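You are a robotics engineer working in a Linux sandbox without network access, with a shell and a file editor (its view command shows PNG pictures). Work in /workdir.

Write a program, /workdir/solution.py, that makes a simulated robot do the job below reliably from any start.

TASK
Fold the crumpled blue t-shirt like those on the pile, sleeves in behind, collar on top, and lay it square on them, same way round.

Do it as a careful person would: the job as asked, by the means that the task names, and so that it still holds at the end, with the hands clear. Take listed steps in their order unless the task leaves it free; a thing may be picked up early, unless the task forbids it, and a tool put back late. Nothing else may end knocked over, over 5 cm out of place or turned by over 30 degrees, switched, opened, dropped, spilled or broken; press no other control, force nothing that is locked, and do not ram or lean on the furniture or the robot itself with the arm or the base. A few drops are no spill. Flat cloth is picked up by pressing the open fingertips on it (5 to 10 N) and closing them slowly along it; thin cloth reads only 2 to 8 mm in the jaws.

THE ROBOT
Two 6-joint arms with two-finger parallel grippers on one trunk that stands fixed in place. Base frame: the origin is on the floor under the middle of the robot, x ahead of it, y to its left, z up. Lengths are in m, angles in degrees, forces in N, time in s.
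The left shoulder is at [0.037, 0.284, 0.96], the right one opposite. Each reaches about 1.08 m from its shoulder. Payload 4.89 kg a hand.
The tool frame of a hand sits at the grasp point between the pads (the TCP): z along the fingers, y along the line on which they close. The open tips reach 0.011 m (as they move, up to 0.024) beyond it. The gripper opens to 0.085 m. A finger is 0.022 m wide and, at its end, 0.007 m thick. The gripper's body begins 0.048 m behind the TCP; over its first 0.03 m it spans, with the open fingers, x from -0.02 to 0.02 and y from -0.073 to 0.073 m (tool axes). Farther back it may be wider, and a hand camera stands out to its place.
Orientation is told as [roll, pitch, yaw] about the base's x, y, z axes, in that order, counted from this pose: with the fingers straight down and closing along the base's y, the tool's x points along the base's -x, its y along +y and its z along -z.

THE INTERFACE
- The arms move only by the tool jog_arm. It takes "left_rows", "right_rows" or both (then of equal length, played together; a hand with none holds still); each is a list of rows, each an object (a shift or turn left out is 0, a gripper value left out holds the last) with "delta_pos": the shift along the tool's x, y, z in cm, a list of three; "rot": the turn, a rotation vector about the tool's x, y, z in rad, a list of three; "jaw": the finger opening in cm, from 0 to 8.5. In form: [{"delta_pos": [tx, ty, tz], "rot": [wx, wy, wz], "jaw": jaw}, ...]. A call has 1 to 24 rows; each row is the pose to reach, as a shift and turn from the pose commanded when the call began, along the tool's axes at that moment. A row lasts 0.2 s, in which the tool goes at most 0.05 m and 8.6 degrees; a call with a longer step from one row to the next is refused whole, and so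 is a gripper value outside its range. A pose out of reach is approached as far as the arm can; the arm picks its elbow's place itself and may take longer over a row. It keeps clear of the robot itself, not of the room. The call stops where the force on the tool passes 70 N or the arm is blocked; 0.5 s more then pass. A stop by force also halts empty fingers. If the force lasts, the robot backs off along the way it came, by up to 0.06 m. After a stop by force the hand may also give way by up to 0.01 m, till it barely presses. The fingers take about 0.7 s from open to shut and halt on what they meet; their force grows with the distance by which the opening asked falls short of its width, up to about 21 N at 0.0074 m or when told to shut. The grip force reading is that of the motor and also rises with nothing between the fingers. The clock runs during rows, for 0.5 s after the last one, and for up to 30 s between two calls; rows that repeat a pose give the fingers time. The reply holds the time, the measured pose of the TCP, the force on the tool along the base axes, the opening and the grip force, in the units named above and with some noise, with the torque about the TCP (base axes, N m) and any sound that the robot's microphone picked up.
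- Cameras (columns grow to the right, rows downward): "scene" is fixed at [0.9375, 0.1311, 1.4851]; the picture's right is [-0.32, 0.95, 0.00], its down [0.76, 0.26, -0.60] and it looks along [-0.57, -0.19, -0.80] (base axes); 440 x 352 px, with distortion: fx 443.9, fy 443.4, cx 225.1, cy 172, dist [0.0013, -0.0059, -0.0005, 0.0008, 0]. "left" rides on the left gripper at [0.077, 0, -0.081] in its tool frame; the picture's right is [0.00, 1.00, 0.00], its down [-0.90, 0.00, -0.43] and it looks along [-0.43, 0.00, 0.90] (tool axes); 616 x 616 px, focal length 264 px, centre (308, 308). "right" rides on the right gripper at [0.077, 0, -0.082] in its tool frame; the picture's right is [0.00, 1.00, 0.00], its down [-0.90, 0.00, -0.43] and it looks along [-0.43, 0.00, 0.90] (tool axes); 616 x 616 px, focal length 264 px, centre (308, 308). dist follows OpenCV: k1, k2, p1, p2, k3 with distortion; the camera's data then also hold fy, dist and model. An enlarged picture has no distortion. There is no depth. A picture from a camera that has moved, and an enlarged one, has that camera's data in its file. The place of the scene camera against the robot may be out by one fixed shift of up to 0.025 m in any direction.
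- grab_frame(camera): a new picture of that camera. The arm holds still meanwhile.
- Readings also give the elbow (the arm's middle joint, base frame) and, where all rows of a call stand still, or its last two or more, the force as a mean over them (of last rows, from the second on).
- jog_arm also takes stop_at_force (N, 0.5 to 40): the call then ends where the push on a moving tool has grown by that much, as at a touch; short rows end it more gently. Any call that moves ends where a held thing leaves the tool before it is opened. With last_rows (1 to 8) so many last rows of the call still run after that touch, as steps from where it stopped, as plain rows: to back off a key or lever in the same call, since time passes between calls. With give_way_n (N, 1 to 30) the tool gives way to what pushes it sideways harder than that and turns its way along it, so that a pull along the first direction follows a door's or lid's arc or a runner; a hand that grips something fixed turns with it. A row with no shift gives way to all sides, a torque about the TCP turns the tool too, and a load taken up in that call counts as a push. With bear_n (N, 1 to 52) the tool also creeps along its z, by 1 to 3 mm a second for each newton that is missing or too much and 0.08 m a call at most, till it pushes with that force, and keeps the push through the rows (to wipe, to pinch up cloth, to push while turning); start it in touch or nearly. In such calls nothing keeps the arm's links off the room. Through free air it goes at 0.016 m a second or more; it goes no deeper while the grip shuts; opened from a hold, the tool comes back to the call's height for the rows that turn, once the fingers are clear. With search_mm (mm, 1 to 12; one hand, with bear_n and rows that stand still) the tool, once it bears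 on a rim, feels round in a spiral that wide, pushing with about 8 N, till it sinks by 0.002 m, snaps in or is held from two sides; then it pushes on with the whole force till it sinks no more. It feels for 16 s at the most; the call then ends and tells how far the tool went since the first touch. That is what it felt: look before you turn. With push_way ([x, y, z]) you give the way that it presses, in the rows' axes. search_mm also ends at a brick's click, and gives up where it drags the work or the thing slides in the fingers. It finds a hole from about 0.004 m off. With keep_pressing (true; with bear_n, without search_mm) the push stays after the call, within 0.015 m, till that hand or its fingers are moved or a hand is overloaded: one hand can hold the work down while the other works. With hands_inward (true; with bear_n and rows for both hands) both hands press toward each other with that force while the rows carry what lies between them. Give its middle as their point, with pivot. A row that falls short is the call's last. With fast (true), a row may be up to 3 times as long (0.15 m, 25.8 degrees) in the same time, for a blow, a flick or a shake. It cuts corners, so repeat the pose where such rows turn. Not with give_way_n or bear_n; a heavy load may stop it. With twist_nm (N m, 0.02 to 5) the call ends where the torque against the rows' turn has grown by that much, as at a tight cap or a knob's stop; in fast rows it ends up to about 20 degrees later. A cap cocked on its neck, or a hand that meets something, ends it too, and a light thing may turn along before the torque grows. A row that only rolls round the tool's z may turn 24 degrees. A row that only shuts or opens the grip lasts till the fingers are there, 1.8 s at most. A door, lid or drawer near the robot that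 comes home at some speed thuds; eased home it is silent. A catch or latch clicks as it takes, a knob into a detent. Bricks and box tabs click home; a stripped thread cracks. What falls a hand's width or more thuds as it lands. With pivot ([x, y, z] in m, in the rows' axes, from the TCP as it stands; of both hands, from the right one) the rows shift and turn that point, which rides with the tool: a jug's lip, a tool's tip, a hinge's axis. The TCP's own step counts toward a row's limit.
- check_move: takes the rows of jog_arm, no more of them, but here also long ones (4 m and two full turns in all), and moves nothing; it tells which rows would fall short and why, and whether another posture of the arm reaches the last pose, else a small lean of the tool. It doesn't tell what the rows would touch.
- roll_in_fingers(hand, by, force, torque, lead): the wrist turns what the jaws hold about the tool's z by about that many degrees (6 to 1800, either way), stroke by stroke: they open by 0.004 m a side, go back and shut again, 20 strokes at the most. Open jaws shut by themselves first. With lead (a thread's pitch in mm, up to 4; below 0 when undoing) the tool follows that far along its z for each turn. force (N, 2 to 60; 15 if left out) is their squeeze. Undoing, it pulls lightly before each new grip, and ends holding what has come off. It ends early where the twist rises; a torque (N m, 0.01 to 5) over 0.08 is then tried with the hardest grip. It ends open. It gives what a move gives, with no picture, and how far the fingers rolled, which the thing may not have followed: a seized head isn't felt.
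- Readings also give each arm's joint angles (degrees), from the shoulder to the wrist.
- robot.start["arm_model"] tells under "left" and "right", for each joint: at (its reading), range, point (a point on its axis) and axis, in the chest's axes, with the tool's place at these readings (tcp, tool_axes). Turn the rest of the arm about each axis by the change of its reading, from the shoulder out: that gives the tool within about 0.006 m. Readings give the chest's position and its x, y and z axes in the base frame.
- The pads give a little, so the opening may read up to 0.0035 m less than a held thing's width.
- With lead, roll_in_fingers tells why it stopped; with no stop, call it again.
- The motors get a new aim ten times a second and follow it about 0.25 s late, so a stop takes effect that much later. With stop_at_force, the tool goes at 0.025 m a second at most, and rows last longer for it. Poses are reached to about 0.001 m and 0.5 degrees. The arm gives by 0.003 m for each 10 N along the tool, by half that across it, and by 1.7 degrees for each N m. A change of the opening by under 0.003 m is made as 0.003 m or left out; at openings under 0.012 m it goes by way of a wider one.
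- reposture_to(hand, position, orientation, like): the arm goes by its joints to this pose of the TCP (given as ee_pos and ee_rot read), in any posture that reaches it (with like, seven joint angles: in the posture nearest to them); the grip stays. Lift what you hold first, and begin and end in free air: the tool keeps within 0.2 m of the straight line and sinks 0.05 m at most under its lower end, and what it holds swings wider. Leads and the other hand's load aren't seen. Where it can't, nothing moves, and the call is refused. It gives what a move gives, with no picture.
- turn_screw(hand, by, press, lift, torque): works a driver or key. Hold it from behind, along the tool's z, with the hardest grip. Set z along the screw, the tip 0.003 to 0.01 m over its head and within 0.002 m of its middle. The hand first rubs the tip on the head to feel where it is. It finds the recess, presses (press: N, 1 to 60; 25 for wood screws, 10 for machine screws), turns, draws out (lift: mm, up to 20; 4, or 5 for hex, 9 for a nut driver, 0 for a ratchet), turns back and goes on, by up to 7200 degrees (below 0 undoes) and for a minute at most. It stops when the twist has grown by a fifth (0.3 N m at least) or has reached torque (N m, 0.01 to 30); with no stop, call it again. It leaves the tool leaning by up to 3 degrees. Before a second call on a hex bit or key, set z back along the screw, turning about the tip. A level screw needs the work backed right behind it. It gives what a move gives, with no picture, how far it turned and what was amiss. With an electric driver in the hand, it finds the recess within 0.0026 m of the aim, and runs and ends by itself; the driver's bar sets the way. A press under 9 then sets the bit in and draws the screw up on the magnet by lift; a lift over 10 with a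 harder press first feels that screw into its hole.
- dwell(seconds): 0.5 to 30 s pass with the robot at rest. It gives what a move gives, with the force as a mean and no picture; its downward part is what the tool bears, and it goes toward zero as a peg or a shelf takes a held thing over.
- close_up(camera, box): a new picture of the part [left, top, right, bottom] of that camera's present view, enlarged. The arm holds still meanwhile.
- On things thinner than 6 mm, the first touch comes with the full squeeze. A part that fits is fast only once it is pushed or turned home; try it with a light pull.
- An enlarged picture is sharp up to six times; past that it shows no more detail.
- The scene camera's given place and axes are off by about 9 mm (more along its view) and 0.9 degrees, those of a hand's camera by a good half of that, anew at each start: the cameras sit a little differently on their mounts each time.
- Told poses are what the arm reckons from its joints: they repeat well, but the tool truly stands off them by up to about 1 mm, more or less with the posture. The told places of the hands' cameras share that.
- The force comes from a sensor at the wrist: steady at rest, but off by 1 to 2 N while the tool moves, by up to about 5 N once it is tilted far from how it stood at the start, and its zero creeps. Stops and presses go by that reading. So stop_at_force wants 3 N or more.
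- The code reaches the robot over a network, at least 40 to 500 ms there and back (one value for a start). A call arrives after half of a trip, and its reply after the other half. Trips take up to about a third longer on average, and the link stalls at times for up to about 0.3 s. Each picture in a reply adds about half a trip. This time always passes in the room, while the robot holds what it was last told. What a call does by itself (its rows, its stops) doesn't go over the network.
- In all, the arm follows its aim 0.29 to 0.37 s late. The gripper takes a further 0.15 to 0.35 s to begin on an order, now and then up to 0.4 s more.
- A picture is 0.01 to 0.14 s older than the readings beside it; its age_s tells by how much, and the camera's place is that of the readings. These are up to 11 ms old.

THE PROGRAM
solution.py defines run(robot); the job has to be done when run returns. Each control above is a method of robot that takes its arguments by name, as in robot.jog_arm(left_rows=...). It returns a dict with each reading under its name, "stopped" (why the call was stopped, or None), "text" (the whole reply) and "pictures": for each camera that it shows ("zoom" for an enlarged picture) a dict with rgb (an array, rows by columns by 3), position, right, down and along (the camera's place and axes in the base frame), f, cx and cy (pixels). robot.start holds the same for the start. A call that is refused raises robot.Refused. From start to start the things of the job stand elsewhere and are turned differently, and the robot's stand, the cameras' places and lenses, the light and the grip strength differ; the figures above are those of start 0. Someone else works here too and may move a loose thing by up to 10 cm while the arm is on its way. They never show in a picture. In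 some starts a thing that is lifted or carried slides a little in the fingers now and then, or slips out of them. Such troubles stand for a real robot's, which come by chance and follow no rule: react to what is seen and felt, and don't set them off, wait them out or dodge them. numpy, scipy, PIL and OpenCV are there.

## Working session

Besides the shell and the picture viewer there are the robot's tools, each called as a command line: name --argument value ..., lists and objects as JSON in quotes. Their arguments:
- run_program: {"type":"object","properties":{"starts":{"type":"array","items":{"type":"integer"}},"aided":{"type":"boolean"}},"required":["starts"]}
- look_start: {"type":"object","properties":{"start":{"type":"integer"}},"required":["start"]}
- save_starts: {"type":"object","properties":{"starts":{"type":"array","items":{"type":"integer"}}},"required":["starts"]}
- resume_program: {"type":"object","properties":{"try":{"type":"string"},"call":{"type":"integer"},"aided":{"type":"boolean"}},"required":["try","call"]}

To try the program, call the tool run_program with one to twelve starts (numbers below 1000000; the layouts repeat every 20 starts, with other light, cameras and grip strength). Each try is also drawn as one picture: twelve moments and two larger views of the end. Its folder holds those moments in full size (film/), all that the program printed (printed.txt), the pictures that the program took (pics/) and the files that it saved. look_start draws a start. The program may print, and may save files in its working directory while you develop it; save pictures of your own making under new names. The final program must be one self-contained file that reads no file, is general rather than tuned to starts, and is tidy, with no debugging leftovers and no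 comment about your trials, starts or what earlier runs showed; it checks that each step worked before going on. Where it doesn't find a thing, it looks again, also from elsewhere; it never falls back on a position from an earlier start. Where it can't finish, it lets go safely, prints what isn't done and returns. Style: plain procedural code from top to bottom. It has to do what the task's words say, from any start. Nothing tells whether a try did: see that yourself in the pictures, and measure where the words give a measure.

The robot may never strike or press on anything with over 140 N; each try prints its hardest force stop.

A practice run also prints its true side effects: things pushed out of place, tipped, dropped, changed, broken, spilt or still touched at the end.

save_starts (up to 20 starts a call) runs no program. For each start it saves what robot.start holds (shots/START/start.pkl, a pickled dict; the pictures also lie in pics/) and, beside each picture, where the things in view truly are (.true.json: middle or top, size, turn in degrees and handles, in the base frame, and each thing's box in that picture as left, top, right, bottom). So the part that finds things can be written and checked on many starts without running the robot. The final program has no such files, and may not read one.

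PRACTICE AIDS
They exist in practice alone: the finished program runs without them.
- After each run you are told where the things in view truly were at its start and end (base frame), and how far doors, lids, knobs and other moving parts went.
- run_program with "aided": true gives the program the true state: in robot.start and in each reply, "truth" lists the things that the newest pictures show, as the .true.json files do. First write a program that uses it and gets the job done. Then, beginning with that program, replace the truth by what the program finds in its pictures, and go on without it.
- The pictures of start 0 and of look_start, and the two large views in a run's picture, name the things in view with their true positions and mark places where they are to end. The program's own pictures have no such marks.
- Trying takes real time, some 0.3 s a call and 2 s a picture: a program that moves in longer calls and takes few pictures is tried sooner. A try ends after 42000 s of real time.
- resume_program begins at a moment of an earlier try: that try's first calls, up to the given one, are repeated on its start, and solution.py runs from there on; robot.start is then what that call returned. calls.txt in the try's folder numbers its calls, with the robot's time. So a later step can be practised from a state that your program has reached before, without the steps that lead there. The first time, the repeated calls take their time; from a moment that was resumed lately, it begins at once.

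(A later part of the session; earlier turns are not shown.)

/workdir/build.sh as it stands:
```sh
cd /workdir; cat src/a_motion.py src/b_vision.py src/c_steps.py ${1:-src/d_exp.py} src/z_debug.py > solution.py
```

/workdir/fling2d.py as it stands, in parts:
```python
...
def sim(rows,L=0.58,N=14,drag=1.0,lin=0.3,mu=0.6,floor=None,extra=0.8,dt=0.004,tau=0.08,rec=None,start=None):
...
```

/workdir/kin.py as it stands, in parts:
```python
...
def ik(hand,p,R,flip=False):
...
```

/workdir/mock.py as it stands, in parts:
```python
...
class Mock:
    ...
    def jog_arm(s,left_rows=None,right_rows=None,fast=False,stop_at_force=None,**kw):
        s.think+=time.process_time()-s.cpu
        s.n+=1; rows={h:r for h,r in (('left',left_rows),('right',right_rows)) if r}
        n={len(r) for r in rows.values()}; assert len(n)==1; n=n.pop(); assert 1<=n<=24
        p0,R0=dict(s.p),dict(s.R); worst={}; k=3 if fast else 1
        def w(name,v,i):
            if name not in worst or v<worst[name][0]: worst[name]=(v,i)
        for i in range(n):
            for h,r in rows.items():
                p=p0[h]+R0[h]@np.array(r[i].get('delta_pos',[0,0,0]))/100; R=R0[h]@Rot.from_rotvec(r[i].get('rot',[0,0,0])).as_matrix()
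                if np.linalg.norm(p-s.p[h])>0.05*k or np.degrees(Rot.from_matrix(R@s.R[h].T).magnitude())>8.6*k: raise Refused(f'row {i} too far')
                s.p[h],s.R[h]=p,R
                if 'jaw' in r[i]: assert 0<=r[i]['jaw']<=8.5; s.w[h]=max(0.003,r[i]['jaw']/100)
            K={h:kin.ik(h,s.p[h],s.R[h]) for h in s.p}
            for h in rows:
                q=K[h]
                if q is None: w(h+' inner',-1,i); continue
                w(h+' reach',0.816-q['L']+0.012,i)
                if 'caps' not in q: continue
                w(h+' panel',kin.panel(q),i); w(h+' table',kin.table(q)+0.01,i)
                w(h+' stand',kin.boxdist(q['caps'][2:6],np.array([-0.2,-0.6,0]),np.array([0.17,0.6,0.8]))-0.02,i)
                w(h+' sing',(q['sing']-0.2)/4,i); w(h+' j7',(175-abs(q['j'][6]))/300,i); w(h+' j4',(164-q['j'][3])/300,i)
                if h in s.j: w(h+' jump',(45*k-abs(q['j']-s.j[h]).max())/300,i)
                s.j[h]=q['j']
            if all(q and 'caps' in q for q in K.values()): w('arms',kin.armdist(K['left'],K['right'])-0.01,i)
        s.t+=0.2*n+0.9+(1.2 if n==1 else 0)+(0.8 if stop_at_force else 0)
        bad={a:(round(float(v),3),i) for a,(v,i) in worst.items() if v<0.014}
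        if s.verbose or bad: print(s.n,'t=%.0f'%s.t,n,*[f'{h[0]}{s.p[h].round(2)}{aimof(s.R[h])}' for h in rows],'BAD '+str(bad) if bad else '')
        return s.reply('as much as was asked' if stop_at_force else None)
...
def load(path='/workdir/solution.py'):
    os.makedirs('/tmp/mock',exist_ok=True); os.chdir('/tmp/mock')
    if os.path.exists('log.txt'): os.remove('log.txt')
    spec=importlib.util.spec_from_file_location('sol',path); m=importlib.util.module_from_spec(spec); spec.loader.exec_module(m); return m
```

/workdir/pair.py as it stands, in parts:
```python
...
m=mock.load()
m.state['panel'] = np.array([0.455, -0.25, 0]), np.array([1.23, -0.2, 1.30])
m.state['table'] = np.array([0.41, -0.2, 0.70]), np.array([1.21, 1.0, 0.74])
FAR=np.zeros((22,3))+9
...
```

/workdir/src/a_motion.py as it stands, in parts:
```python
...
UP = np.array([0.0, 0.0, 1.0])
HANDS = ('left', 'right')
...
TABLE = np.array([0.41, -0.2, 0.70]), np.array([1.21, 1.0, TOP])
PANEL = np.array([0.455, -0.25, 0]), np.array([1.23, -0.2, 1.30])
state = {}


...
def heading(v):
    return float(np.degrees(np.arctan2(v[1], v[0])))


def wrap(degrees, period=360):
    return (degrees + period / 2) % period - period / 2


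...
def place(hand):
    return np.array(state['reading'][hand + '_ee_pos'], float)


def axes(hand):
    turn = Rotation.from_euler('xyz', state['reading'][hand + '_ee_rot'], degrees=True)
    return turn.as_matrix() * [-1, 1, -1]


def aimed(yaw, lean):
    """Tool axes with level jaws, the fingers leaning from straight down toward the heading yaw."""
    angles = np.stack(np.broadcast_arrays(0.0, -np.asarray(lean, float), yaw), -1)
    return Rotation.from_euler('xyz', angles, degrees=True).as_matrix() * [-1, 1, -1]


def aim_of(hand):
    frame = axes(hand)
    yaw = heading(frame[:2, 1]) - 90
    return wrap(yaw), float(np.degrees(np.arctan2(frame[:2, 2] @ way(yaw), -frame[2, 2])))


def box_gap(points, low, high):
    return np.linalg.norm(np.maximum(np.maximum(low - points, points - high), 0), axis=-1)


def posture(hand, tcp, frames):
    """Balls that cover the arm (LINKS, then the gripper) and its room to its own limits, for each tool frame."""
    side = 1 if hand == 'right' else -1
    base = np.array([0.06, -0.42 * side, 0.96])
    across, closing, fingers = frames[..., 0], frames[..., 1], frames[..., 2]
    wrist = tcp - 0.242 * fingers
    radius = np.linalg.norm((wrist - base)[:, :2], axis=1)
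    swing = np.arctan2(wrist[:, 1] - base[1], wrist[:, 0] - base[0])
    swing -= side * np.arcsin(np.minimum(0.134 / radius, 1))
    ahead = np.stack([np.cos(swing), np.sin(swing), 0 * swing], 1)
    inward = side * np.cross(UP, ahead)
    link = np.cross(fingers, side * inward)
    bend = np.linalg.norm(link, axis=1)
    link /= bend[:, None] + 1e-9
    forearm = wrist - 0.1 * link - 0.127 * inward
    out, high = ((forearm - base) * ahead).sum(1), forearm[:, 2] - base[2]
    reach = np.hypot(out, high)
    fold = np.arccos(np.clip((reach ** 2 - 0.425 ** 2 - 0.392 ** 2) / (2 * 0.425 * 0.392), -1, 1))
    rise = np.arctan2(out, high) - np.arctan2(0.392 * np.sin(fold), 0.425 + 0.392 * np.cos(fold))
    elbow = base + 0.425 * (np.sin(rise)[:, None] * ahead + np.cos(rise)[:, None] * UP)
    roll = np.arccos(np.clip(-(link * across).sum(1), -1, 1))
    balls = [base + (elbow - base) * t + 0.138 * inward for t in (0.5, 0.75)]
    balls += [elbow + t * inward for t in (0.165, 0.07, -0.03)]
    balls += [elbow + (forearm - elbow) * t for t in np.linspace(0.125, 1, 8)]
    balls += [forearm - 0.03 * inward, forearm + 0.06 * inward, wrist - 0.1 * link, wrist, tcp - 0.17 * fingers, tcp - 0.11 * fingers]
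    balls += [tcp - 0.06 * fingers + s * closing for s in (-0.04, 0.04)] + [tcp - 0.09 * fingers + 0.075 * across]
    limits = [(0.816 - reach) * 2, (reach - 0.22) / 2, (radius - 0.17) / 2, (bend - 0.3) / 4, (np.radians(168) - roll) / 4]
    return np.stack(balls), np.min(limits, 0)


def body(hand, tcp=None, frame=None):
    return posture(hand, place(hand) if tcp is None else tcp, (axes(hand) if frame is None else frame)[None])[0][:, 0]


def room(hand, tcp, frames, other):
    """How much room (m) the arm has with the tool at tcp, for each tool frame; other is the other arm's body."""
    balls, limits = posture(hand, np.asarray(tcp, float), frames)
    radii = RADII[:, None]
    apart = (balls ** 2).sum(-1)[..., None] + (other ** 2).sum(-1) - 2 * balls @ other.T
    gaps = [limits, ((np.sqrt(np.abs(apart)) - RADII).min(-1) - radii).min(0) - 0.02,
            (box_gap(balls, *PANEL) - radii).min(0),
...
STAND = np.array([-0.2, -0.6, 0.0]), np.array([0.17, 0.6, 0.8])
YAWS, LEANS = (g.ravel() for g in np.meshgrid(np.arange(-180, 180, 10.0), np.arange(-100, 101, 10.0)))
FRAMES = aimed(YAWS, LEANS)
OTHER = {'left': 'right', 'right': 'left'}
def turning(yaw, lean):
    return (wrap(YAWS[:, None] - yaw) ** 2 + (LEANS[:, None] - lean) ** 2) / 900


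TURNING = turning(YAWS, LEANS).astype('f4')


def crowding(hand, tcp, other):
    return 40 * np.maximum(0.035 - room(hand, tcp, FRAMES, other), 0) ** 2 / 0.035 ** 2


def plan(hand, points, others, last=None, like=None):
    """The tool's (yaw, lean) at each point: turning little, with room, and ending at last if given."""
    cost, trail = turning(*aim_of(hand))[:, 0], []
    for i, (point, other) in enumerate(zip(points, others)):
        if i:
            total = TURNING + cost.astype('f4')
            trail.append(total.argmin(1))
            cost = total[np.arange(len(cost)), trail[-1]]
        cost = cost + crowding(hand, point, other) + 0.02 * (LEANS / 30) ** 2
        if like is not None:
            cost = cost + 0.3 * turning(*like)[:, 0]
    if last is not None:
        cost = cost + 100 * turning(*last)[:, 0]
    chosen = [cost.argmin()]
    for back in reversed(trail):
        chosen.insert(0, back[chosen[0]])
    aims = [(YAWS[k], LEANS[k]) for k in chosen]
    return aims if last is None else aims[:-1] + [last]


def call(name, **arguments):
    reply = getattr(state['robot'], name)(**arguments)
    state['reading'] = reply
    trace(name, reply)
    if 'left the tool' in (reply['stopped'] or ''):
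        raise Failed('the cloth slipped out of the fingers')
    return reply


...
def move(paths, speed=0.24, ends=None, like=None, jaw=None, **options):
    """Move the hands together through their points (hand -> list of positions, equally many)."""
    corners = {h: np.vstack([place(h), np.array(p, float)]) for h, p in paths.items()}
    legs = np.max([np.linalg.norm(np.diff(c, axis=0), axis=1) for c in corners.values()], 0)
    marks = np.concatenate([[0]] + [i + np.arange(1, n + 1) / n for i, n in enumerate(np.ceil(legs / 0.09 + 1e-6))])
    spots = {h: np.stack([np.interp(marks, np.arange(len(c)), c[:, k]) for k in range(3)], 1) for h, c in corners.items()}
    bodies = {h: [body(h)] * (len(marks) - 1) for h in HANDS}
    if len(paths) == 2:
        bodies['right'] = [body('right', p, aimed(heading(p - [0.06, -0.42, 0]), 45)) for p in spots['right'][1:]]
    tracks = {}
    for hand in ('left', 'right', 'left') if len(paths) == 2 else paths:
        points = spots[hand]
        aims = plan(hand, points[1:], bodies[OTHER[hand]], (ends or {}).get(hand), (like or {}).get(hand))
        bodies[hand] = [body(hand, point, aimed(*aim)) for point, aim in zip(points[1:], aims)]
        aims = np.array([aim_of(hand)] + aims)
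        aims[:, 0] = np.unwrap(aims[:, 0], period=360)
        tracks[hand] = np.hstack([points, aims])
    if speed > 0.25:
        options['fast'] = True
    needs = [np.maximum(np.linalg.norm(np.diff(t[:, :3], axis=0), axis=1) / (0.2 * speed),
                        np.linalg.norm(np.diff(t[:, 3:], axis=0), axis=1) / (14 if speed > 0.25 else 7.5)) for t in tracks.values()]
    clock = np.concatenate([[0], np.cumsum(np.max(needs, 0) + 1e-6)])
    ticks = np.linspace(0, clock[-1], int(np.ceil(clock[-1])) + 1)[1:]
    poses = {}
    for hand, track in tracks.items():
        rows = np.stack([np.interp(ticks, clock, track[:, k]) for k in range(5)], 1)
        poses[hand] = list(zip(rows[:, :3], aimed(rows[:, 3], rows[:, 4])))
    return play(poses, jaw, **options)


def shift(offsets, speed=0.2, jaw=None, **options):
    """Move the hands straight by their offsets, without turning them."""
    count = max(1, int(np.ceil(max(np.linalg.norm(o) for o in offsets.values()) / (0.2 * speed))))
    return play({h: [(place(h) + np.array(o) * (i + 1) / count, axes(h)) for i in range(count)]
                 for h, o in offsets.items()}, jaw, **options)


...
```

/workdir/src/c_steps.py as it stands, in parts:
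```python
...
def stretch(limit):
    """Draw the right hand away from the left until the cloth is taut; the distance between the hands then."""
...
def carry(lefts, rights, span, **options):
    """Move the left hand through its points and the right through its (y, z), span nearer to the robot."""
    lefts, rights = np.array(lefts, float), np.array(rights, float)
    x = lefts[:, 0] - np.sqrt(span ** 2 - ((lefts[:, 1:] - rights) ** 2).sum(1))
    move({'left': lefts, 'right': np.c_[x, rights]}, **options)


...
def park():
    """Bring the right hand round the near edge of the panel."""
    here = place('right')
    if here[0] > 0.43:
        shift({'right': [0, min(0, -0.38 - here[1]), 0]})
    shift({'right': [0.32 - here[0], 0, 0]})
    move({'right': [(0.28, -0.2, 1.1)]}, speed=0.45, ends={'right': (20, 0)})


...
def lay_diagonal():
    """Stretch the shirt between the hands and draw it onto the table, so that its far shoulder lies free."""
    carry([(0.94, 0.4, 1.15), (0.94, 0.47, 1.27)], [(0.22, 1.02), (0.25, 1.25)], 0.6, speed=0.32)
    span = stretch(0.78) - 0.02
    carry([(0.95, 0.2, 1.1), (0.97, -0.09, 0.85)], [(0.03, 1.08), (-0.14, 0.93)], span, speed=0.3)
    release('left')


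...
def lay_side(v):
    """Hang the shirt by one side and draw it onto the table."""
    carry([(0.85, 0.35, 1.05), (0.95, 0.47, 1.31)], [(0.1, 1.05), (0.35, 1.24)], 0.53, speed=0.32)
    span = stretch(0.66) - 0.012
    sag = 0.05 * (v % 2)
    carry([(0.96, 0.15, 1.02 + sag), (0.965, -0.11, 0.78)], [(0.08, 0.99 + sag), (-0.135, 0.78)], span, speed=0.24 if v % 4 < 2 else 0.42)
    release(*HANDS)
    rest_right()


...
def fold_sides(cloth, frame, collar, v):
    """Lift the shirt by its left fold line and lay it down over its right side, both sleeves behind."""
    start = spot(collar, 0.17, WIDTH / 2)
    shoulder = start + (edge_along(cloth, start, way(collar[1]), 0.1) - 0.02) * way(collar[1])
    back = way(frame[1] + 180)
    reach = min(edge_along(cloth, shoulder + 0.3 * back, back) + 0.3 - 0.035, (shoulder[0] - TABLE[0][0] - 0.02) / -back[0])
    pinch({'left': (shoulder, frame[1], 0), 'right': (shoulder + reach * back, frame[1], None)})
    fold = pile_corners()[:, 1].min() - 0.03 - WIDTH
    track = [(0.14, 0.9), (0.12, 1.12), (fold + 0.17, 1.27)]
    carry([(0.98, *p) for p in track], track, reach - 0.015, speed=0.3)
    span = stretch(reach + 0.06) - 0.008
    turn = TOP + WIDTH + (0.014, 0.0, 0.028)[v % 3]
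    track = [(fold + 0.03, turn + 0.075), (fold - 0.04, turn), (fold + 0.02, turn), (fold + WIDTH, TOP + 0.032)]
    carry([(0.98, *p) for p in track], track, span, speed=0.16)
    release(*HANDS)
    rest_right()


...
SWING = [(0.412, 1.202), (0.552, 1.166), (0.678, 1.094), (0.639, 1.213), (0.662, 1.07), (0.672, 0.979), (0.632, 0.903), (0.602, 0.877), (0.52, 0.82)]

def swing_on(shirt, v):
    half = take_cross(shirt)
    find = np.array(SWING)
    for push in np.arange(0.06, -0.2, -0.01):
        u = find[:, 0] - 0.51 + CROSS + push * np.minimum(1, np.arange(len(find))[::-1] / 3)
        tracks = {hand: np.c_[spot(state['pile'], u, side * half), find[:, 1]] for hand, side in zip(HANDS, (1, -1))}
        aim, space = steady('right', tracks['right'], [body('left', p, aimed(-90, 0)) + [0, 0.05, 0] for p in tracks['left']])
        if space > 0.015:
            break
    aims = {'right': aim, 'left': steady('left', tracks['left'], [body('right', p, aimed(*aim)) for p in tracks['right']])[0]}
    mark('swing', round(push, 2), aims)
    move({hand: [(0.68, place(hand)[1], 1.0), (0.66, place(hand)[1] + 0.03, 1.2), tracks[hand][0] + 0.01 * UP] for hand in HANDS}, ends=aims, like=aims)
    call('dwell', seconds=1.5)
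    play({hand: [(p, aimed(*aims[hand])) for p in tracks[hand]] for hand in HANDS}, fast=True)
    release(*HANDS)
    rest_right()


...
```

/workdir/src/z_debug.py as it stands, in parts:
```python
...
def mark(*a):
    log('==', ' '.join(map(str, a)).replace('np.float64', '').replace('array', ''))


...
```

```bash
cd /workdir && python3 - <<'E'
s=open('src/a_motion.py').read()
a=s.index("    bodies = {h: [body(h)] * (len(marks) - 1) for h in HANDS}"); b=s.index("    if speed > 0.25:\n        options['fast']")
s=s[:a]+'''    tracks = {}
    for hand, aims in choose_aims({h: s[1:] for h, s in spots.items()}, ends or {}, like or {}).items():
        aims = np.array([aim_of(hand)] + aims)
        aims[:, 0] = np.unwrap(aims[:, 0], period=360)
        tracks[hand] = np.hstack([spots[hand], aims])
'''+s[b:]
s=s.replace('''def call(name''','''def choose_aims(points, ends, like):
    """Plan the aims of one hand, or of both in turn from several first guesses until the arms have room."""
    count, plans = len(next(iter(points.values()))), []
    for first, lean in (('left', 45), ('right', 80), ('left', 10), ('right', 45)) if len(points) == 2 else ((*points, 0),):
        second, aims = OTHER[first], {}
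        bodies = {second: [body(second, p, aimed(heading(p - BASES[second]), lean)) for p in points[second]]
                  if second in points else [body(second)] * count}
        for hand in (first, second, first) if second in points else (first,):
            aims[hand] = plan(hand, points[hand], bodies[OTHER[hand]], ends.get(hand), like.get(hand))
            bodies[hand] = [body(hand, p, aimed(*aim)) for p, aim in zip(points[hand], aims[hand])]
        least = min(room(h, p, aimed(*aim)[None], b)[0] for h in aims for p, aim, b in zip(points[h], aims[h], bodies[OTHER[h]]))
        plans.append((least, aims))
        if least > 0.015:
            break
    least, aims = max(plans, key=lambda p: p[0])
    mark('tight', round(least, 3), len(plans)) if least < 0.01 else None
    return aims


def call(name''')
s=s.replace("    base = np.array([0.06, -0.42 * side, 0.96])\n","    base = BASES[hand]\n")
s=s.replace("state = {}\n","BASES = {'left': np.array([0.06, 0.42, 0.96]), 'right': np.array([0.06, -0.42, 0.96])}\nstate = {}\n",1)
open('src/a_motion.py','w').write(s)
s=open('src/c_steps.py').read()
s=s.replace("""    carry([(0.94, 0.4, 1.15), (0.94, 0.47, 1.27)], [(0.22, 1.02), (0.25, 1.25)], 0.6, speed=0.32)
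    span = stretch(0.78) - 0.02
    carry([(0.95, 0.2, 1.1), (0.97, -0.09, 0.85)], [(0.03, 1.08), (-0.14, 0.93)], span, speed=0.3)
""","""    carry([(0.95, 0.36, 1.08), (0.94, 0.38, 1.2)], [(0.16, 0.95), (0.14, 1.18)], 0.6, speed=0.32)
    span = stretch(0.78) - 0.02
    carry([(0.94, 0.47, 1.27)], [(0.22, 1.25)], span)
    carry([(0.95, 0.2, 1.1), (0.97, -0.09, 0.85)], [(0.02, 1.08), (-0.14, 0.93)], span, speed=0.3)
""")
s=s.replace("""    carry([(0.85, 0.35, 1.05), (0.95, 0.47, 1.31)], [(0.1, 1.05), (0.35, 1.24)], 0.53, speed=0.32)
    span = stretch(0.66) - 0.012
    sag = 0.05 * (v % 2)
""","""    carry([(0.88, 0.3, 1.15)], [(0.1, 1.15)], 0.52, speed=0.32)
    span = stretch(0.66) - 0.012
    carry([(0.93, 0.35, 1.3), (0.96, 0.47, 1.31)], [(0.15, 1.27), (0.35, 1.24)], span, speed=0.3)
    sag = 0.05 * (v % 2)
""")
s=s.replace("""    track = [(0.14, 0.9), (0.12, 1.12), (fold + 0.17, 1.27)]
    carry([(0.98, *p) for p in track], track, reach - 0.015, speed=0.3)
    span = stretch(reach + 0.06) - 0.008
""","""    span = stretch(reach + 0.06) - 0.008
    track = [(0.14, 0.9), (0.12, 1.12), (fold + 0.17, 1.26)]
    carry([(0.98, *p) for p in track], track, span, speed=0.24)
""")
s=s.replace("""    here = place('right')
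    if here[0] > 0.43:
        shift({'right': [0, min(0, -0.38 - here[1]), 0]})
""","""    here = place('right')
    if here[0] > 0.43 and here[1] > -0.38:
        shift({'right': [0, -0.38 - here[1], 0]})
""")
open('src/c_steps.py','w').write(s)
E
cat t4.out; sh build.sh && python3 -W ignore t1.py 1 1 | sed -n '/^19 /,/^5[0-9] /p;/tight/p'; python3 -W ignore t1.py 0 0 2 3 5;  python3 -W ignore t1.py 1 0 | sed -n '/^5[0-9] /,/^case/p;/swing/p'
```

```text
19 t=38 8 l[0.94 0.38 1.2 ](-50,40) r[0.39 0.14 1.18](30,0) 
20 t=41 10 r[0.23 0.07 1.17](30,0) 
21 t=43 4 l[0.94 0.47 1.27](-30,40) r[0.22 0.22 1.25](30,0) 
22 t=46 12 l[ 0.97 -0.09  0.85](-30,50) r[ 0.22 -0.14  0.93](30,-10) 
23 t=49 1 l[ 0.97 -0.09  0.85](-30,50) 
24 t=50 2 l[ 0.94 -0.07  0.94](-30,50) 
25 t=52 7 l[0.7  0.2  1.28](-90,11) 
27 t=55 8 l[0.5  0.31 0.78](-120,0) 
28 t=58 5 l[0.5  0.31 0.76](-120,0) 
29 t=60 1 l[0.5  0.31 0.76](-120,0) 
30 t=61 2 l[0.5  0.31 0.8 ](-120,0) 
31 t=64 9 l[0.88 0.3  1.15](-130,-20) r[0.4  0.1  1.15](50,20) 
32 t=67 8 r[0.27 0.05 1.15](50,20) 
33 t=70 9 l[0.96 0.47 1.31](130,-70) r[0.33 0.35 1.24](60,40) BAD {'left j7': (-0.003, 3), 'left jump': (-0.705, 3), 'arms': (-0.009, 8)}
34 t=75 22 l[ 0.97 -0.11  0.78](130,-50) r[ 0.32 -0.14  0.78](70,-10) BAD {'left j7': (-0.01, 2), 'left jump': (-1.004, 5), 'arms': (-0.012, 0)}
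35 t=78 1 l[ 0.97 -0.11  0.78](130,-50) r[ 0.32 -0.14  0.78](70,-10) 
36 t=79 3 l[ 0.95 -0.09  0.87](130,-50) r[ 0.32 -0.13  0.88](70,-10) 
37 t=81 3 r[ 0.29 -0.16  1.08](40,-10) 
38 t=84 13 l[0.7  0.2  1.28](-90,11) BAD {'left j7': (-0.016, 3), 'left jump': (-0.708, 4)}
40 t=87 10 l[0.98 0.2  0.78](-20,30) r[0.48 0.23 0.78](-30,-30) 
41 t=90 5 l[0.98 0.2  0.76](-20,30) 
42 t=93 5 r[0.48 0.23 0.76](-30,-30) 
43 t=95 1 l[0.98 0.2  0.76](-20,30) r[0.48 0.23 0.76](-30,-30) 
44 t=96 2 l[0.98 0.2  0.8 ](-20,30) r[0.48 0.23 0.8 ](-30,-30) 
45 t=99 5 r[0.4  0.24 0.8 ](-30,-40) 
46 t=104 21 l[0.98 0.26 1.26](-60,70) r[0.4  0.26 1.26](-100,-40) BAD {'right panel': (0.01, 10), 'arms': (-0.014, 20)}
47 t=110 24 l[0.98 0.38 0.77](-60,30) r[0.4  0.38 0.77](-90,-50) BAD {'arms': (-0.011, 0)}
48 t=112 1 l[0.98 0.38 0.77](-60,30) r[0.4  0.38 0.77](-90,-50) 
49 t=114 3 l[0.97 0.39 0.87](-60,30) r[0.4  0.34 0.86](-90,-50) 
50 t=117 11 r[ 0.29 -0.16  1.08](10,0) 
1 t=2 3 r[ 0.32 -0.23  1.06](0,0) BAD {'right panel': (0.008, 0)}
32 t=67 9 l[0.96 0.47 1.31](130,-70) r[0.33 0.35 1.24](60,40) BAD {'left j7': (-0.003, 3), 'left jump': (-0.705, 3), 'arms': (-0.009, 8)}
33 t=72 18 l[ 0.97 -0.11  0.78](130,-50) r[ 0.32 -0.14  0.78](80,-10) BAD {'arms': (-0.016, 1)}
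37 t=80 13 l[0.7  0.2  1.28](-90,11) BAD {'left j7': (-0.016, 3), 'left jump': (-0.708, 4)}
45 t=101 21 l[0.98 0.22 1.26](-60,70) r[0.4  0.22 1.26](-100,-40) BAD {'right panel': (0.009, 10), 'arms': (0.008, 20)}
46 t=106 24 l[0.98 0.34 0.77](-60,20) r[0.4  0.34 0.77](-100,-50) BAD {'arms': (0.008, 0)}
case 0 think 3 t 147
33 t=69 9 l[0.96 0.47 1.31](130,-70) r[0.33 0.35 1.24](60,40) BAD {'left j7': (-0.003, 3), 'left jump': (-0.705, 3), 'arms': (-0.009, 8)}
34 t=72 10 l[ 0.97 -0.11  0.78](130,-50) r[ 0.32 -0.14  0.78](80,-10) BAD {'arms': (-0.016, 0)}
38 t=81 13 l[0.7  0.2  1.28](-90,11) BAD {'left j7': (-0.016, 3), 'left jump': (-0.708, 4)}
46 t=101 21 l[0.98 0.25 1.26](-60,70) r[0.4  0.25 1.26](-100,-40) BAD {'right panel': (0.009, 10), 'arms': (-0.01, 20)}
47 t=107 24 l[0.98 0.37 0.77](-60,30) r[0.4  0.37 0.77](-100,-40) BAD {'arms': (-0.01, 0)}
case 2 think 3 t 148
32 t=68 9 l[0.96 0.47 1.31](130,-70) r[0.33 0.35 1.24](60,40) BAD {'left j7': (-0.003, 3), 'left jump': (-0.705, 3), 'arms': (-0.009, 8)}
33 t=72 13 l[ 0.97 -0.11  0.78](130,-50) r[ 0.32 -0.14  0.78](70,-10) BAD {'left j7': (0.004, 2), 'left jump': (-0.664, 3), 'arms': (0.001, 0)}
37 t=80 13 l[0.7  0.2  1.28](-90,11) BAD {'left j7': (-0.016, 3), 'left jump': (-0.708, 4)}
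45 t=100 21 l[0.98 0.22 1.26](-60,70) r[0.4  0.22 1.26](-100,-40) BAD {'right panel': (0.009, 10), 'arms': (0.008, 20)}
46 t=106 24 l[0.98 0.34 0.77](-60,20) r[0.4  0.34 0.77](-100,-50) BAD {'arms': (0.008, 0)}
case 3 think 3 t 190
32 t=69 9 l[0.96 0.47 1.31](130,-70) r[0.33 0.35 1.24](60,40) BAD {'left j7': (-0.003, 3), 'left jump': (-0.705, 3), 'arms': (-0.009, 8)}
33 t=74 22 l[ 0.97 -0.11  0.78](130,-50) r[ 0.32 -0.14  0.78](70,-10) BAD {'left j7': (-0.01, 2), 'left jump': (-1.004, 5), 'arms': (-0.012, 0)}
37 t=83 13 l[0.7  0.2  1.28](-90,11) BAD {'left j7': (-0.016, 3), 'left jump': (-0.708, 4)}
45 t=103 21 l[0.98 0.25 1.26](-60,70) r[0.4  0.25 1.26](-100,-40) BAD {'right panel': (0.009, 10), 'arms': (-0.01, 20)}
46 t=109 24 l[0.98 0.37 0.77](-60,30) r[0.4  0.37 0.77](-100,-40) BAD {'arms': (-0.01, 0)}
case 5 think 3 t 150
50 t=115 7 l[0.7  0.2  1.28](-90,11) 
52 t=119 10 l[0.67 0.32 0.79](-90,10) r[0.66 0.08 0.79](-60,40) 
53 t=122 7 l[0.67 0.32 0.76](-90,10) 
54 t=125 7 r[0.66 0.08 0.76](-60,40) 
55 t=127 1 l[0.67 0.32 0.76](-90,10) r[0.66 0.08 0.76](-60,40) 
56 t=129 2 l[0.67 0.32 0.8 ](-90,10) r[0.66 0.08 0.8 ](-60,40) 
57 t=134 22 l[0.45 0.63 1.21](-90,0) r[0.47 0.38 1.21](40,70) 
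59 t=138 9 l[0.51 0.63 0.82](-90,0) r[0.54 0.39 0.82](40,70) 
60 t=140 1 l[0.51 0.63 0.82](-90,0) r[0.54 0.39 0.82](40,70) 
61 t=142 3 l[0.51 0.63 0.92](-90,0) r[0.51 0.36 0.89](40,70) 
62 t=145 9 r[ 0.29 -0.16  1.08](20,0) 
63 t=146 5 l[0.7  0.43 1.2 ](-90,0) 
case 0 think 3 t 147
== swing 0.04 {'right': ((40.0), (70.0)), 'left': ((-90.0), (0.0))}
```

```bash
cd /workdir && cat kin.py; cat t4.out; ps aux | grep t4.py | head -2
```

```text
import numpy as np
from scipy.spatial.transform import Rotation as Rot
DOWN=np.diag([-1.,1,-1])
def rpy(r=0,p=0,y=0): return Rot.from_euler('xyz',[r,p,y],degrees=True).as_matrix()@DOWN
Z=np.array([0,0,1.])
def ik(hand,p,R,flip=False):
    s=1 if hand=='right' else -1
    B=np.array([0.06,-0.42*s,0.96]); a=R[:,2]
    W=np.asarray(p,float)-0.242*a; d=W-B; r=np.hypot(d[0],d[1])
    if r<0.135: return None
    phi=np.arctan2(d[1],d[0])-s*np.arcsin(0.134/r)
    h=np.array([np.cos(phi),np.sin(phi),0]); n=s*np.cross(Z,h)
    e=np.cross(np.cross(Z,h),a)*-1
    m=np.linalg.norm(e); e=e/m*(-1 if flip else 1)
    W1=W-0.1*e-0.127*n
    u,v=(W1-B)@h,(W1-B)[2]; L=np.hypot(u,v)
    c=(L*L-0.425**2-0.392**2)/(2*0.425*0.392)
    if abs(c)>1: return dict(ok=False,L=L)
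    j4=np.arccos(c); j2=np.arctan2(u,v)-np.arctan2(0.392*np.sin(j4),0.425+0.392*np.cos(j4))
    E=B+0.425*(np.sin(j2)*h+np.cos(j2)*Z)+0.007*n
    j5=np.degrees(j2+j4)-90+np.degrees(np.arctan2(e[2],e@h))+90
    j6=np.degrees(np.arccos(np.clip(a@n,-1,1)))
    # roll: zero when tool x = -e
    j7=np.degrees(np.arctan2(np.cross(-e,R[:,0])@a,-e@R[:,0]))
    j=np.array([np.degrees(s*phi),np.degrees(j2),0,np.degrees(j4),j5,j6,j7*s])
    caps=[(B+0.138*n,E+0.131*n,0.06),(E-0.03*n,E+0.17*n,0.06),(E,W1,0.045),(W1-0.03*n,W1+0.127*n,0.045),(W1+0.127*n,W+0.02*e,0.045),(W-0.03*a,p-0.09*a,0.045),
          (p-0.06*a-0.05*R[:,1],p-0.06*a+0.05*R[:,1],0.025),(p-0.09*a,p-0.09*a+0.075*R[:,0],0.022),(p-0.04*R[:,1],p+0.04*R[:,1],0.012)]
    return dict(ok=2<j[3]<164 and -66<j5<273,L=L,j=j,caps=caps,sing=m)
def boxdist(caps,lo,hi):
    best=9
    for a,b,r in caps:
        P=a+np.linspace(0,1,25)[:,None]*(b-a)
        d=np.linalg.norm(np.maximum(np.maximum(lo-P,P-hi),0),axis=1).min()-r
        best=min(best,d)
    return best
def panel(k): return boxdist(k['caps'],np.array([0.455,-0.25,0]),np.array([1.23,-0.2,1.30]))
def table(k): return boxdist(k['caps'][:-1],np.array([0.41,-0.2,0.70]),np.array([1.21,1.0,0.74]))
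def armdist(k1,k2):
    t=np.linspace(0,1,15)[:,None]; best=9
    for a,b,r in k1['caps']:
        for c,d,q in k2['caps']:
            best=min(best,np.linalg.norm((a+t*(b-a))[:,None]-(c+t*(d-c))[None],axis=2).min()-r-q)
    return best
agent     3402  0.0  0.0   4320  2660 ?        S    20:12   0:00 grep t4.py
```

```bash
cd /workdir && cat > t2.py <<'E'
import mock,kin,numpy as np
m=mock.load()
def cmp(l,al,r,ar):
    l,r=np.array(l),np.array(r); a=kin.ik('left',l,m.aimed(*al)); b=kin.ik('right',r,m.aimed(*ar))
    t=np.linspace(0,1,15)[:,None]
    D=np.array([[np.linalg.norm((p+t*(q-p))[:,None]-(c+t*(d-c))[None],axis=2).min()-ra-rb for c,d,rb in b['caps']] for p,q,ra in a['caps']])
    print('caps',D.min().round(3),np.unravel_index(D.argmin(),D.shape),'balls',m.room('right',r,m.aimed(*ar)[None],m.body('left',l,m.aimed(*al))).round(3),m.room('left',l,m.aimed(*al)[None],m.body('right',r,m.aimed(*ar))).round(3))
cmp((0.98,0.26,1.26),(-60,70),(0.4,0.26,1.26),(-100,-40))
cmp((0.96,0.47,1.31),(130,-70),(0.33,0.35,1.24),(60,40))
E
python3 t2.py; python3 -W ignore t1.py 1 1 | grep tight
```

```text
caps -0.004 (np.int64(1), np.int64(8)) balls [0.037] [0.037]
caps -0.0 (np.int64(0), np.int64(8)) balls [0.032] [0.027]
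```

```bash
cd /workdir && python3 - <<'E'
s=open('src/a_motion.py').read()
a=s.index("def posture("); b=s.index("STAND = ")
s=s[:a]+'''def posture(hand, tcp, frames):
    """For each tool frame: balls that cover the arm (see RADII), its room to its own limits, and the wrist's roll."""
    side = 1 if hand == 'right' else -1
    base = BASES[hand]
    across, closing, fingers = frames[..., 0], frames[..., 1], frames[..., 2]
    wrist = tcp - 0.242 * fingers
    radius = np.linalg.norm((wrist - base)[:, :2], axis=1)
    swing = np.arctan2(wrist[:, 1] - base[1], wrist[:, 0] - base[0])
    swing -= side * np.arcsin(np.minimum(0.134 / radius, 1))
    ahead = np.stack([np.cos(swing), np.sin(swing), 0 * swing], 1)
    inward = side * np.cross(UP, ahead)
    link = np.cross(fingers, side * inward)
    bend = np.linalg.norm(link, axis=1)
    link /= bend[:, None] + 1e-9
    forearm = wrist - 0.1 * link - 0.127 * inward
    out, high = ((forearm - base) * ahead).sum(1), forearm[:, 2] - base[2]
    reach = np.hypot(out, high)
    fold = np.arccos(np.clip((reach ** 2 - 0.425 ** 2 - 0.392 ** 2) / (2 * 0.425 * 0.392), -1, 1))
    rise = np.arctan2(out, high) - np.arctan2(0.392 * np.sin(fold), 0.425 + 0.392 * np.cos(fold))
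    elbow = base + 0.425 * (np.sin(rise)[:, None] * ahead + np.cos(rise)[:, None] * UP)
    roll = np.arctan2((link * closing).sum(1), -(link * across).sum(1))
    balls = [base + (elbow - base) * t + 0.138 * inward for t in (0.55, 0.78)]
    balls += [elbow + t * inward for t in (0.165, 0.07, -0.03)]
    balls += [elbow + (forearm - elbow) * t for t in np.linspace(0.125, 1, 8)]
    balls += [forearm - 0.03 * inward, forearm + 0.06 * inward, wrist - 0.1 * link, wrist, tcp - 0.17 * fingers, tcp - 0.11 * fingers]
    balls += [tcp - 0.06 * fingers + s * closing for s in (-0.04, 0.04)] + [tcp - 0.09 * fingers + 0.075 * across, tcp + 0 * fingers]
    limits = [(0.816 - reach) * 2, (reach - 0.22) / 2, (radius - 0.17) / 2, (bend - 0.3) / 4, (np.radians(168) - abs(roll)) / 4]
    return np.stack(balls), np.min(limits, 0), roll


def body(hand, tcp=None, frame=None):
    return posture(hand, place(hand) if tcp is None else tcp, (axes(hand) if frame is None else frame)[None])[0][:, 0]


def room(hand, tcp, frames, other):
    """How much room (m) the arm has with the tool at tcp, for each tool frame; other is the other arm's body."""
    balls, limits, _ = posture(hand, np.asarray(tcp, float), frames)
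    radii = RADII[:, None]
    apart = (balls ** 2).sum(-1)[..., None] + (other ** 2).sum(-1) - 2 * balls @ other.T
    gaps = [limits, ((np.sqrt(np.abs(apart)) - RADII).min(-1) - radii).min(0) - 0.02,
            (box_gap(balls, *PANEL) - radii).min(0),
            (box_gap(balls[5:-4], *STAND) - radii[5:-4]).min(0) - 0.03]
    for box in (TABLE, state.get('pile_box', TABLE)):
        gaps.append((box_gap(balls[:-1], *box) - radii[:-1]).min(0) + 0.01)
    return np.min(gaps, 0)


RADII = np.array([0.06] * 5 + [0.045] * 11 + [0.055, 0.045, 0.045] + [0.022] * 4)
'''+s[b:]
s=s.replace('''    cost, trail = turning(*aim_of(hand))[:, 0], []
    for i, (point, other) in enumerate(zip(points, others)):
        if i:
            total = TURNING + cost.astype('f4')
            trail.append(total.argmin(1))
            cost = total[np.arange(len(cost)), trail[-1]]
''','''    cost, trail, rolled = np.zeros(1), [], posture(hand, place(hand), axes(hand)[None])[2]
    for point, other in zip(points, others):
        roll = posture(hand, point, FRAMES)[2].astype('f4')
        total = (TURNING if trail else turning(*aim_of(hand))) + cost.astype('f4')
        total[np.abs(roll[:, None] - rolled) > 2] += 1000
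        trail.append(total.argmin(1))
        cost, rolled = total[np.arange(len(roll)), trail[-1]], roll
''').replace("for back in reversed(trail):","for back in reversed(trail[1:]):")
open('src/a_motion.py','w').write(s)
s=open('mock.py').read()
s=s.replace("        p0,R0=dict(s.p)","        if stop_at_force==3: n=int(n*0.55+0.5)\n        p0,R0=dict(s.p)")
open('mock.py','w').write(s)
s=open('pair.py').read()
s=s.replace('22','23').replace("m.state['panel']","#").replace("m.state['table']","#")
open('pair.py','w').write(s)
E
sh build.sh && python3 -W ignore t1.py 1 1 | sed -n '/^29 /,/^5[0-9] /p;/tight/p'; python3 -W ignore t1.py 0 0 2 3 5; cat t4.out
```

```text
29 t=59 1 l[0.56 0.31 0.76](-120,0) 
30 t=60 2 l[0.56 0.31 0.8 ](-120,0) 
31 t=63 8 l[0.88 0.3  1.15](-130,-20) r[0.4  0.1  1.15](50,20) 
32 t=65 4 r[0.34 0.07 1.15](50,20) 
33 t=69 13 l[0.96 0.47 1.31](-40,100) r[0.4  0.35 1.24](50,30) BAD {'left reach': (-0.041, 2)}
34 t=73 18 l[ 0.96 -0.11  0.78](-40,50) r[ 0.39 -0.13  0.78](70,0) BAD {'arms': (0.008, 2)}
35 t=75 1 l[ 0.96 -0.11  0.78](-40,50) r[ 0.39 -0.13  0.78](70,0) 
36 t=77 3 l[ 0.94 -0.09  0.87](-40,50) r[ 0.39 -0.13  0.88](70,0) 
37 t=79 4 r[ 0.29 -0.16  1.08](40,0) 
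38 t=81 8 l[0.7  0.2  1.28](-90,11) 
40 t=84 10 l[0.98 0.2  0.78](-20,30) r[0.48 0.23 0.78](-30,-30) 
41 t=87 5 l[0.98 0.2  0.76](-20,30) 
42 t=90 5 r[0.48 0.23 0.76](-30,-30) 
43 t=92 1 l[0.98 0.2  0.76](-20,30) r[0.48 0.23 0.76](-30,-30) 
44 t=93 2 l[0.98 0.2  0.8 ](-20,30) r[0.48 0.23 0.8 ](-30,-30) 
45 t=96 3 r[0.43 0.24 0.8 ](-30,-36) 
46 t=101 22 l[0.98 0.26 1.26](-50,100) r[0.43 0.26 1.26](50,20) BAD {'arms': (-0.027, 9)}
47 t=107 24 l[0.98 0.38 0.77](-60,30) r[0.43 0.38 0.77](60,50) 
48 t=109 1 l[0.98 0.38 0.77](-60,30) r[0.43 0.38 0.77](60,50) 
49 t=111 3 l[0.97 0.39 0.87](-60,30) r[0.42 0.35 0.86](60,50) 
50 t=113 8 r[ 0.29 -0.16  1.08](20,0) 
1 t=2 3 r[ 0.32 -0.23  1.06](0,0) BAD {'right panel': (0.008, 0)}
32 t=66 13 l[0.96 0.47 1.31](-40,100) r[0.4  0.35 1.24](50,30) BAD {'left reach': (-0.041, 2)}
33 t=70 18 l[ 0.96 -0.11  0.78](-40,50) r[ 0.39 -0.13  0.78](70,0) BAD {'arms': (0.006, 2)}
45 t=98 21 l[0.98 0.22 1.26](-50,100) r[0.43 0.22 1.26](50,20) BAD {'arms': (-0.027, 9)}
case 0 think 3 t 144
33 t=68 13 l[0.96 0.47 1.31](-40,100) r[0.4  0.35 1.24](50,30) BAD {'left reach': (-0.041, 2)}
34 t=71 10 l[ 0.96 -0.11  0.78](-40,50) r[ 0.39 -0.13  0.78](70,0) BAD {'arms': (0.011, 1)}
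46 t=98 22 l[0.98 0.25 1.26](-50,100) r[0.43 0.25 1.26](50,20) BAD {'arms': (-0.027, 9)}
case 2 think 3 t 144
32 t=67 13 l[0.96 0.47 1.31](-40,100) r[0.4  0.35 1.24](50,30) BAD {'left reach': (-0.041, 2)}
45 t=97 21 l[0.98 0.22 1.26](-50,100) r[0.43 0.22 1.26](50,20) BAD {'arms': (-0.027, 9)}
case 3 think 4 t 186
32 t=67 13 l[0.96 0.47 1.31](-40,100) r[0.4  0.35 1.24](50,30) BAD {'left reach': (-0.041, 2)}
33 t=72 18 l[ 0.96 -0.11  0.78](-40,50) r[ 0.39 -0.13  0.78](70,0) BAD {'arms': (0.008, 2)}
45 t=100 22 l[0.98 0.25 1.26](-50,100) r[0.43 0.25 1.26](50,20) BAD {'arms': (-0.027, 9)}
case 5 think 3 t 146
0.69 [0.88  0.863 0.865]
[[0.487, 1.16], [0.355, 1.197], [0.457, 1.246], [0.567, 1.158], [0.691, 1.15], [0.624, 1.159], [0.664, 1.02], [0.623, 0.883], [0.617, 0.825], [0.705, 0.94], [0.717, 0.885], [0.584, 0.898], [0.52, 0.8]]
[[0.88  0.76  0.855 0.824 0.686]]
```

```bash
cd /workdir && python3 - <<'E'
s=open('src/a_motion.py').read()
s=s.replace("""    return (wrap(YAWS[:, None] - yaw) ** 2 + (LEANS[:, None] - lean) ** 2) / 900


TURNING = turning(YAWS, LEANS).astype('f4')
""","""    return (wrap(YAWS[:, None] - yaw) ** 2 + (LEANS[:, None] - lean) ** 2) / 900


def stepping(yaw, lean):
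    cost = turning(yaw, lean)
    return (cost + 30 * np.maximum(cost - 1.2, 0)).astype('f4')


STEPPING = stepping(YAWS, LEANS)
""")
s=s.replace("total = (TURNING if trail else turning(*aim_of(hand)))","total = (STEPPING if trail else stepping(*aim_of(hand)))")
s=s.replace("cost = cost + 100 * turning(*last)[:, 0]","cost = cost + 5000 * turning(*last)[:, 0]").replace("> 2] += 1000","> 2] += 3000")
s=s.replace("""    marks = np.concatenate([[0]] + [i + np.arange(1, n + 1) / n for i, n in enumerate(np.ceil(legs / 0.09 + 1e-6))])
""","""    pieces_of = np.ceil(legs / min(0.08, legs.sum() / (9 if ends else 4) + 1e-4) + 1e-6)
    marks = np.concatenate([[0]] + [i + np.arange(1, n + 1) / n for i, n in enumerate(pieces_of)])
""")
open('src/a_motion.py','w').write(s)
s=open('src/c_steps.py').read()
s=s.replace("(shoulder + reach * back, frame[1], None)","(shoulder + reach * back, frame[1] + 15, 35)")
s=s.replace("""    span = stretch(reach + 0.06) - 0.008
    track = [(0.14, 0.9), (0.12, 1.12), (fold + 0.17, 1.26)]
    carry([(0.98, *p) for p in track], track, span, speed=0.24)
""","""    like = {hand: aim_of(hand) for hand in HANDS}
    span = stretch(reach + 0.06) - 0.008
    track = [(0.12, 0.92), (0.11, 1.15), (fold + 0.15, 1.25)]
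    carry([(0.98, *p) for p in track], track, span, speed=0.24, like=like)
""").replace("track, span, speed=0.16)","track, span, speed=0.16, like=like)")
s=s.replace("carry([(0.93, 0.35, 1.3), (0.96, 0.47, 1.31)], [(0.15, 1.27), (0.35, 1.24)], span, speed=0.3)","carry([(0.92, 0.35, 1.29), (0.96, 0.47, 1.31)], [(0.15, 1.27), (0.34, 1.24)], span, speed=0.3)")
a=s.index("SWING = "); b=s.index("def swing_on")
s=s[:a]+"""SWING = [[(0.412, 1.202), (0.552, 1.166), (0.678, 1.094), (0.639, 1.213), (0.662, 1.07), (0.672, 0.979), (0.632, 0.903), (0.602, 0.877), (0.52, 0.82)],
         [(0.487, 1.17), (0.355, 1.197), (0.457, 1.246), (0.567, 1.158), (0.691, 1.15), (0.624, 1.159), (0.664, 1.02), (0.623, 0.883), (0.57, 0.84), (0.52, 0.82)]]


"""+s[b:]
s=s.replace("find = np.array(SWING)","find = np.array(SWING[v // 2 % 2])")
open('src/c_steps.py','w').write(s)
import fling2d, numpy as np
floor=lambda x:np.where((x>0.51)&(x<0.88),0.783,np.where(x>0.41,0.745,0))
exec(s[s.index("SWING = "):s.index("def swing_on")])
for R in SWING: print([round(float(fling2d.sim(np.array([R]),L=0.365,N=12,drag=d,lin=l,tau=t,floor=floor,mu=.8,dt=0.005)[0,-1,0]),3) for d,l,t in [(0,0,.08),(.4,.2,.06),(.4,.2,.1),(.4,.2,.14),(2,1,.08)]])
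E
sh build.sh && python3 -W ignore t1.py 1 1 | sed -n '/^29 /,/^5[0-9] /p;/tight/p;/BAD/p;/^case/p'; python3 -W ignore t1.py 0 0 2 3 5
```

```text
[0.711, 0.713, 0.852, 0.815, 0.821]
[0.711, 0.726, 0.727, 0.856, 0.828]
29 t=60 1 l[0.56 0.31 0.76](-120,0) 
30 t=62 2 l[0.56 0.31 0.8 ](-120,0) 
31 t=64 8 l[0.88 0.3  1.15](-130,-20) r[0.4  0.1  1.15](50,20) 
32 t=67 4 r[0.34 0.07 1.15](50,20) 
33 t=70 11 l[0.96 0.47 1.31](140,-100) r[0.4  0.34 1.24](90,40) BAD {'left j7': (-0.013, 6), 'left jump': (-0.737, 5)}
33 t=70 11 l[0.96 0.47 1.31](140,-100) r[0.4  0.34 1.24](90,40) BAD {'left j7': (-0.013, 6), 'left jump': (-0.737, 5)}
34 t=73 13 l[0.96 0.3  1.18](-160,-56) r[0.39 0.2  1.13](78,42) BAD {'left j7': (-0.014, 4), 'left jump': (-1.041, 9), 'arms': (0.009, 11)}
34 t=73 13 l[0.96 0.3  1.18](-160,-56) r[0.39 0.2  1.13](78,42) BAD {'left j7': (-0.014, 4), 'left jump': (-1.041, 9), 'arms': (0.009, 11)}
35 t=77 13 l[ 0.97 -0.11  0.78](170,-40) r[ 0.39 -0.14  0.78](70,0) BAD {'left reach': (0.009, 12)}
35 t=77 13 l[ 0.97 -0.11  0.78](170,-40) r[ 0.39 -0.14  0.78](70,0) BAD {'left reach': (0.009, 12)}
36 t=79 1 l[ 0.97 -0.11  0.78](170,-40) r[ 0.39 -0.14  0.78](70,0) BAD {'left reach': (0.009, 0)}
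36 t=79 1 l[ 0.97 -0.11  0.78](170,-40) r[ 0.39 -0.14  0.78](70,0) BAD {'left reach': (0.009, 0)}
37 t=80 3 l[ 0.94 -0.11  0.87](170,-40) r[ 0.39 -0.14  0.88](70,0) 
38 t=82 4 r[ 0.29 -0.16  1.08](30,0) 
39 t=85 10 l[0.7  0.2  1.28](-90,11) 
41 t=89 11 l[0.98 0.2  0.78](-20,30) r[0.48 0.24 0.78](-30,-30) 
42 t=91 5 l[0.98 0.2  0.76](-20,30) 
43 t=94 5 r[0.48 0.24 0.76](-30,-30) 
44 t=96 1 l[0.98 0.2  0.76](-20,30) r[0.48 0.24 0.76](-30,-30) 
45 t=98 2 l[0.98 0.2  0.8 ](-20,30) r[0.48 0.24 0.8 ](-30,-30) 
46 t=100 3 r[0.43 0.24 0.8 ](-30,-30) 
47 t=105 23 l[0.98 0.24 1.25](-50,100) r[0.43 0.24 1.25](-40,-50) BAD {'arms': (-0.009, 18)}
47 t=105 23 l[0.98 0.24 1.25](-50,100) r[0.43 0.24 1.25](-40,-50) BAD {'arms': (-0.009, 18)}
48 t=109 15 l[0.98 0.09 1.03](-33,40) r[0.43 0.09 1.03](20,-24) BAD {'arms': (-0.02, 3)}
48 t=109 15 l[0.98 0.09 1.03](-33,40) r[0.43 0.09 1.03](20,-24) BAD {'arms': (-0.02, 3)}
49 t=113 14 l[0.98 0.38 0.77](-20,20) r[0.43 0.38 0.77](-30,-30) 
50 t=115 1 l[0.98 0.38 0.77](-20,20) r[0.43 0.38 0.77](-30,-30) 
case 1 think 6 t 198
== tight -0.003 4
== tight -0.006 4
1 t=2 3 r[ 0.32 -0.23  1.06](0,0) BAD {'right panel': (0.008, 0)}
32 t=67 11 l[0.96 0.47 1.31](140,-100) r[0.4  0.34 1.24](90,40) BAD {'left j7': (-0.013, 6), 'left jump': (-0.737, 5)}
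33 t=70 14 l[0.96 0.3  1.16](-160,-56) r[0.39 0.2  1.11](70,58) BAD {'left j7': (-0.017, 5), 'left jump': (-1.042, 6)}
34 t=74 13 l[ 0.97 -0.11  0.78](170,-40) r[ 0.39 -0.13  0.78](70,0) BAD {'left reach': (0.009, 12)}
35 t=76 1 l[ 0.97 -0.11  0.78](170,-40) r[ 0.39 -0.13  0.78](70,0) BAD {'left reach': (0.009, 0)}
46 t=102 22 l[0.98 0.2  1.25](-50,100) r[0.43 0.2  1.25](-40,-30) BAD {'arms': (0.009, 18)}
47 t=107 17 l[0.98 0.04 1.04](-30,50) r[0.43 0.04 1.04](5,4) BAD {'right panel': (0.003, 11), 'arms': (0.007, 2)}
50 t=115 3 l[0.97 0.34 0.87](-20,20) r[0.46 0.33 0.86](-10,-40) BAD {'right reach': (0.008, 2)}
case 0 think 5 t 152
33 t=69 11 l[0.96 0.47 1.31](140,-100) r[0.4  0.34 1.24](90,40) BAD {'left j7': (-0.013, 6), 'left jump': (-0.737, 5)}
34 t=73 15 l[ 0.96 -0.11  0.78](170,-40) r[ 0.39 -0.13  0.78](70,0) BAD {'left reach': (0.009, 14), 'left j7': (-0.012, 5), 'left jump': (-0.737, 5)}
35 t=75 1 l[ 0.96 -0.11  0.78](170,-40) r[ 0.39 -0.13  0.78](70,0) BAD {'left reach': (0.009, 0)}
46 t=101 22 l[0.98 0.23 1.25](-50,100) r[0.43 0.23 1.25](-40,-40) BAD {'arms': (-0.002, 18)}
47 t=105 16 l[0.98 0.05 1.06](-30,50) r[0.43 0.05 1.06](37,-39) BAD {'arms': (-0.008, 3)}
case 2 think 5 t 150
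32 t=67 11 l[0.96 0.47 1.31](140,-100) r[0.4  0.34 1.24](90,40) BAD {'left j7': (-0.013, 6), 'left jump': (-0.737, 5)}
33 t=71 15 l[ 0.96 -0.11  0.78](170,-40) r[ 0.39 -0.13  0.78](70,0) BAD {'left reach': (0.009, 14), 'left j7': (-0.017, 2), 'left jump': (-0.733, 5), 'arms': (0.007, 6)}
34 t=74 1 l[ 0.96 -0.11  0.78](170,-40) r[ 0.39 -0.13  0.78](70,0) BAD {'left reach': (0.009, 0)}
45 t=100 22 l[0.98 0.2  1.25](-50,100) r[0.43 0.2  1.25](-40,-30) BAD {'arms': (0.009, 18)}
46 t=104 17 l[0.98 0.04 1.04](-30,50) r[0.43 0.04 1.04](5,4) BAD {'right panel': (0.003, 11), 'arms': (0.007, 2)}
49 t=112 3 l[0.97 0.34 0.87](-20,20) r[0.46 0.33 0.86](-10,-40) BAD {'right reach': (0.008, 2)}
case 3 think 6 t 193
32 t=68 11 l[0.96 0.47 1.31](140,-100) r[0.4  0.34 1.24](90,40) BAD {'left j7': (-0.013, 6), 'left jump': (-0.737, 5)}
33 t=72 13 l[0.96 0.3  1.18](-160,-56) r[0.39 0.2  1.13](78,42) BAD {'left j7': (-0.014, 4), 'left jump': (-1.041, 9), 'arms': (0.009, 11)}
34 t=75 13 l[ 0.97 -0.11  0.78](170,-40) r[ 0.39 -0.14  0.78](70,0) BAD {'left reach': (0.009, 12)}
35 t=78 1 l[ 0.97 -0.11  0.78](170,-40) r[ 0.39 -0.14  0.78](70,0) BAD {'left reach': (0.009, 0)}
46 t=104 22 l[0.98 0.23 1.25](-50,100) r[0.43 0.23 1.25](-40,-40) BAD {'arms': (-0.003, 18)}
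47 t=108 16 l[0.98 0.05 1.06](-30,50) r[0.43 0.05 1.06](37,-39) BAD {'arms': (-0.008, 3)}
case 5 think 5 t 153
```

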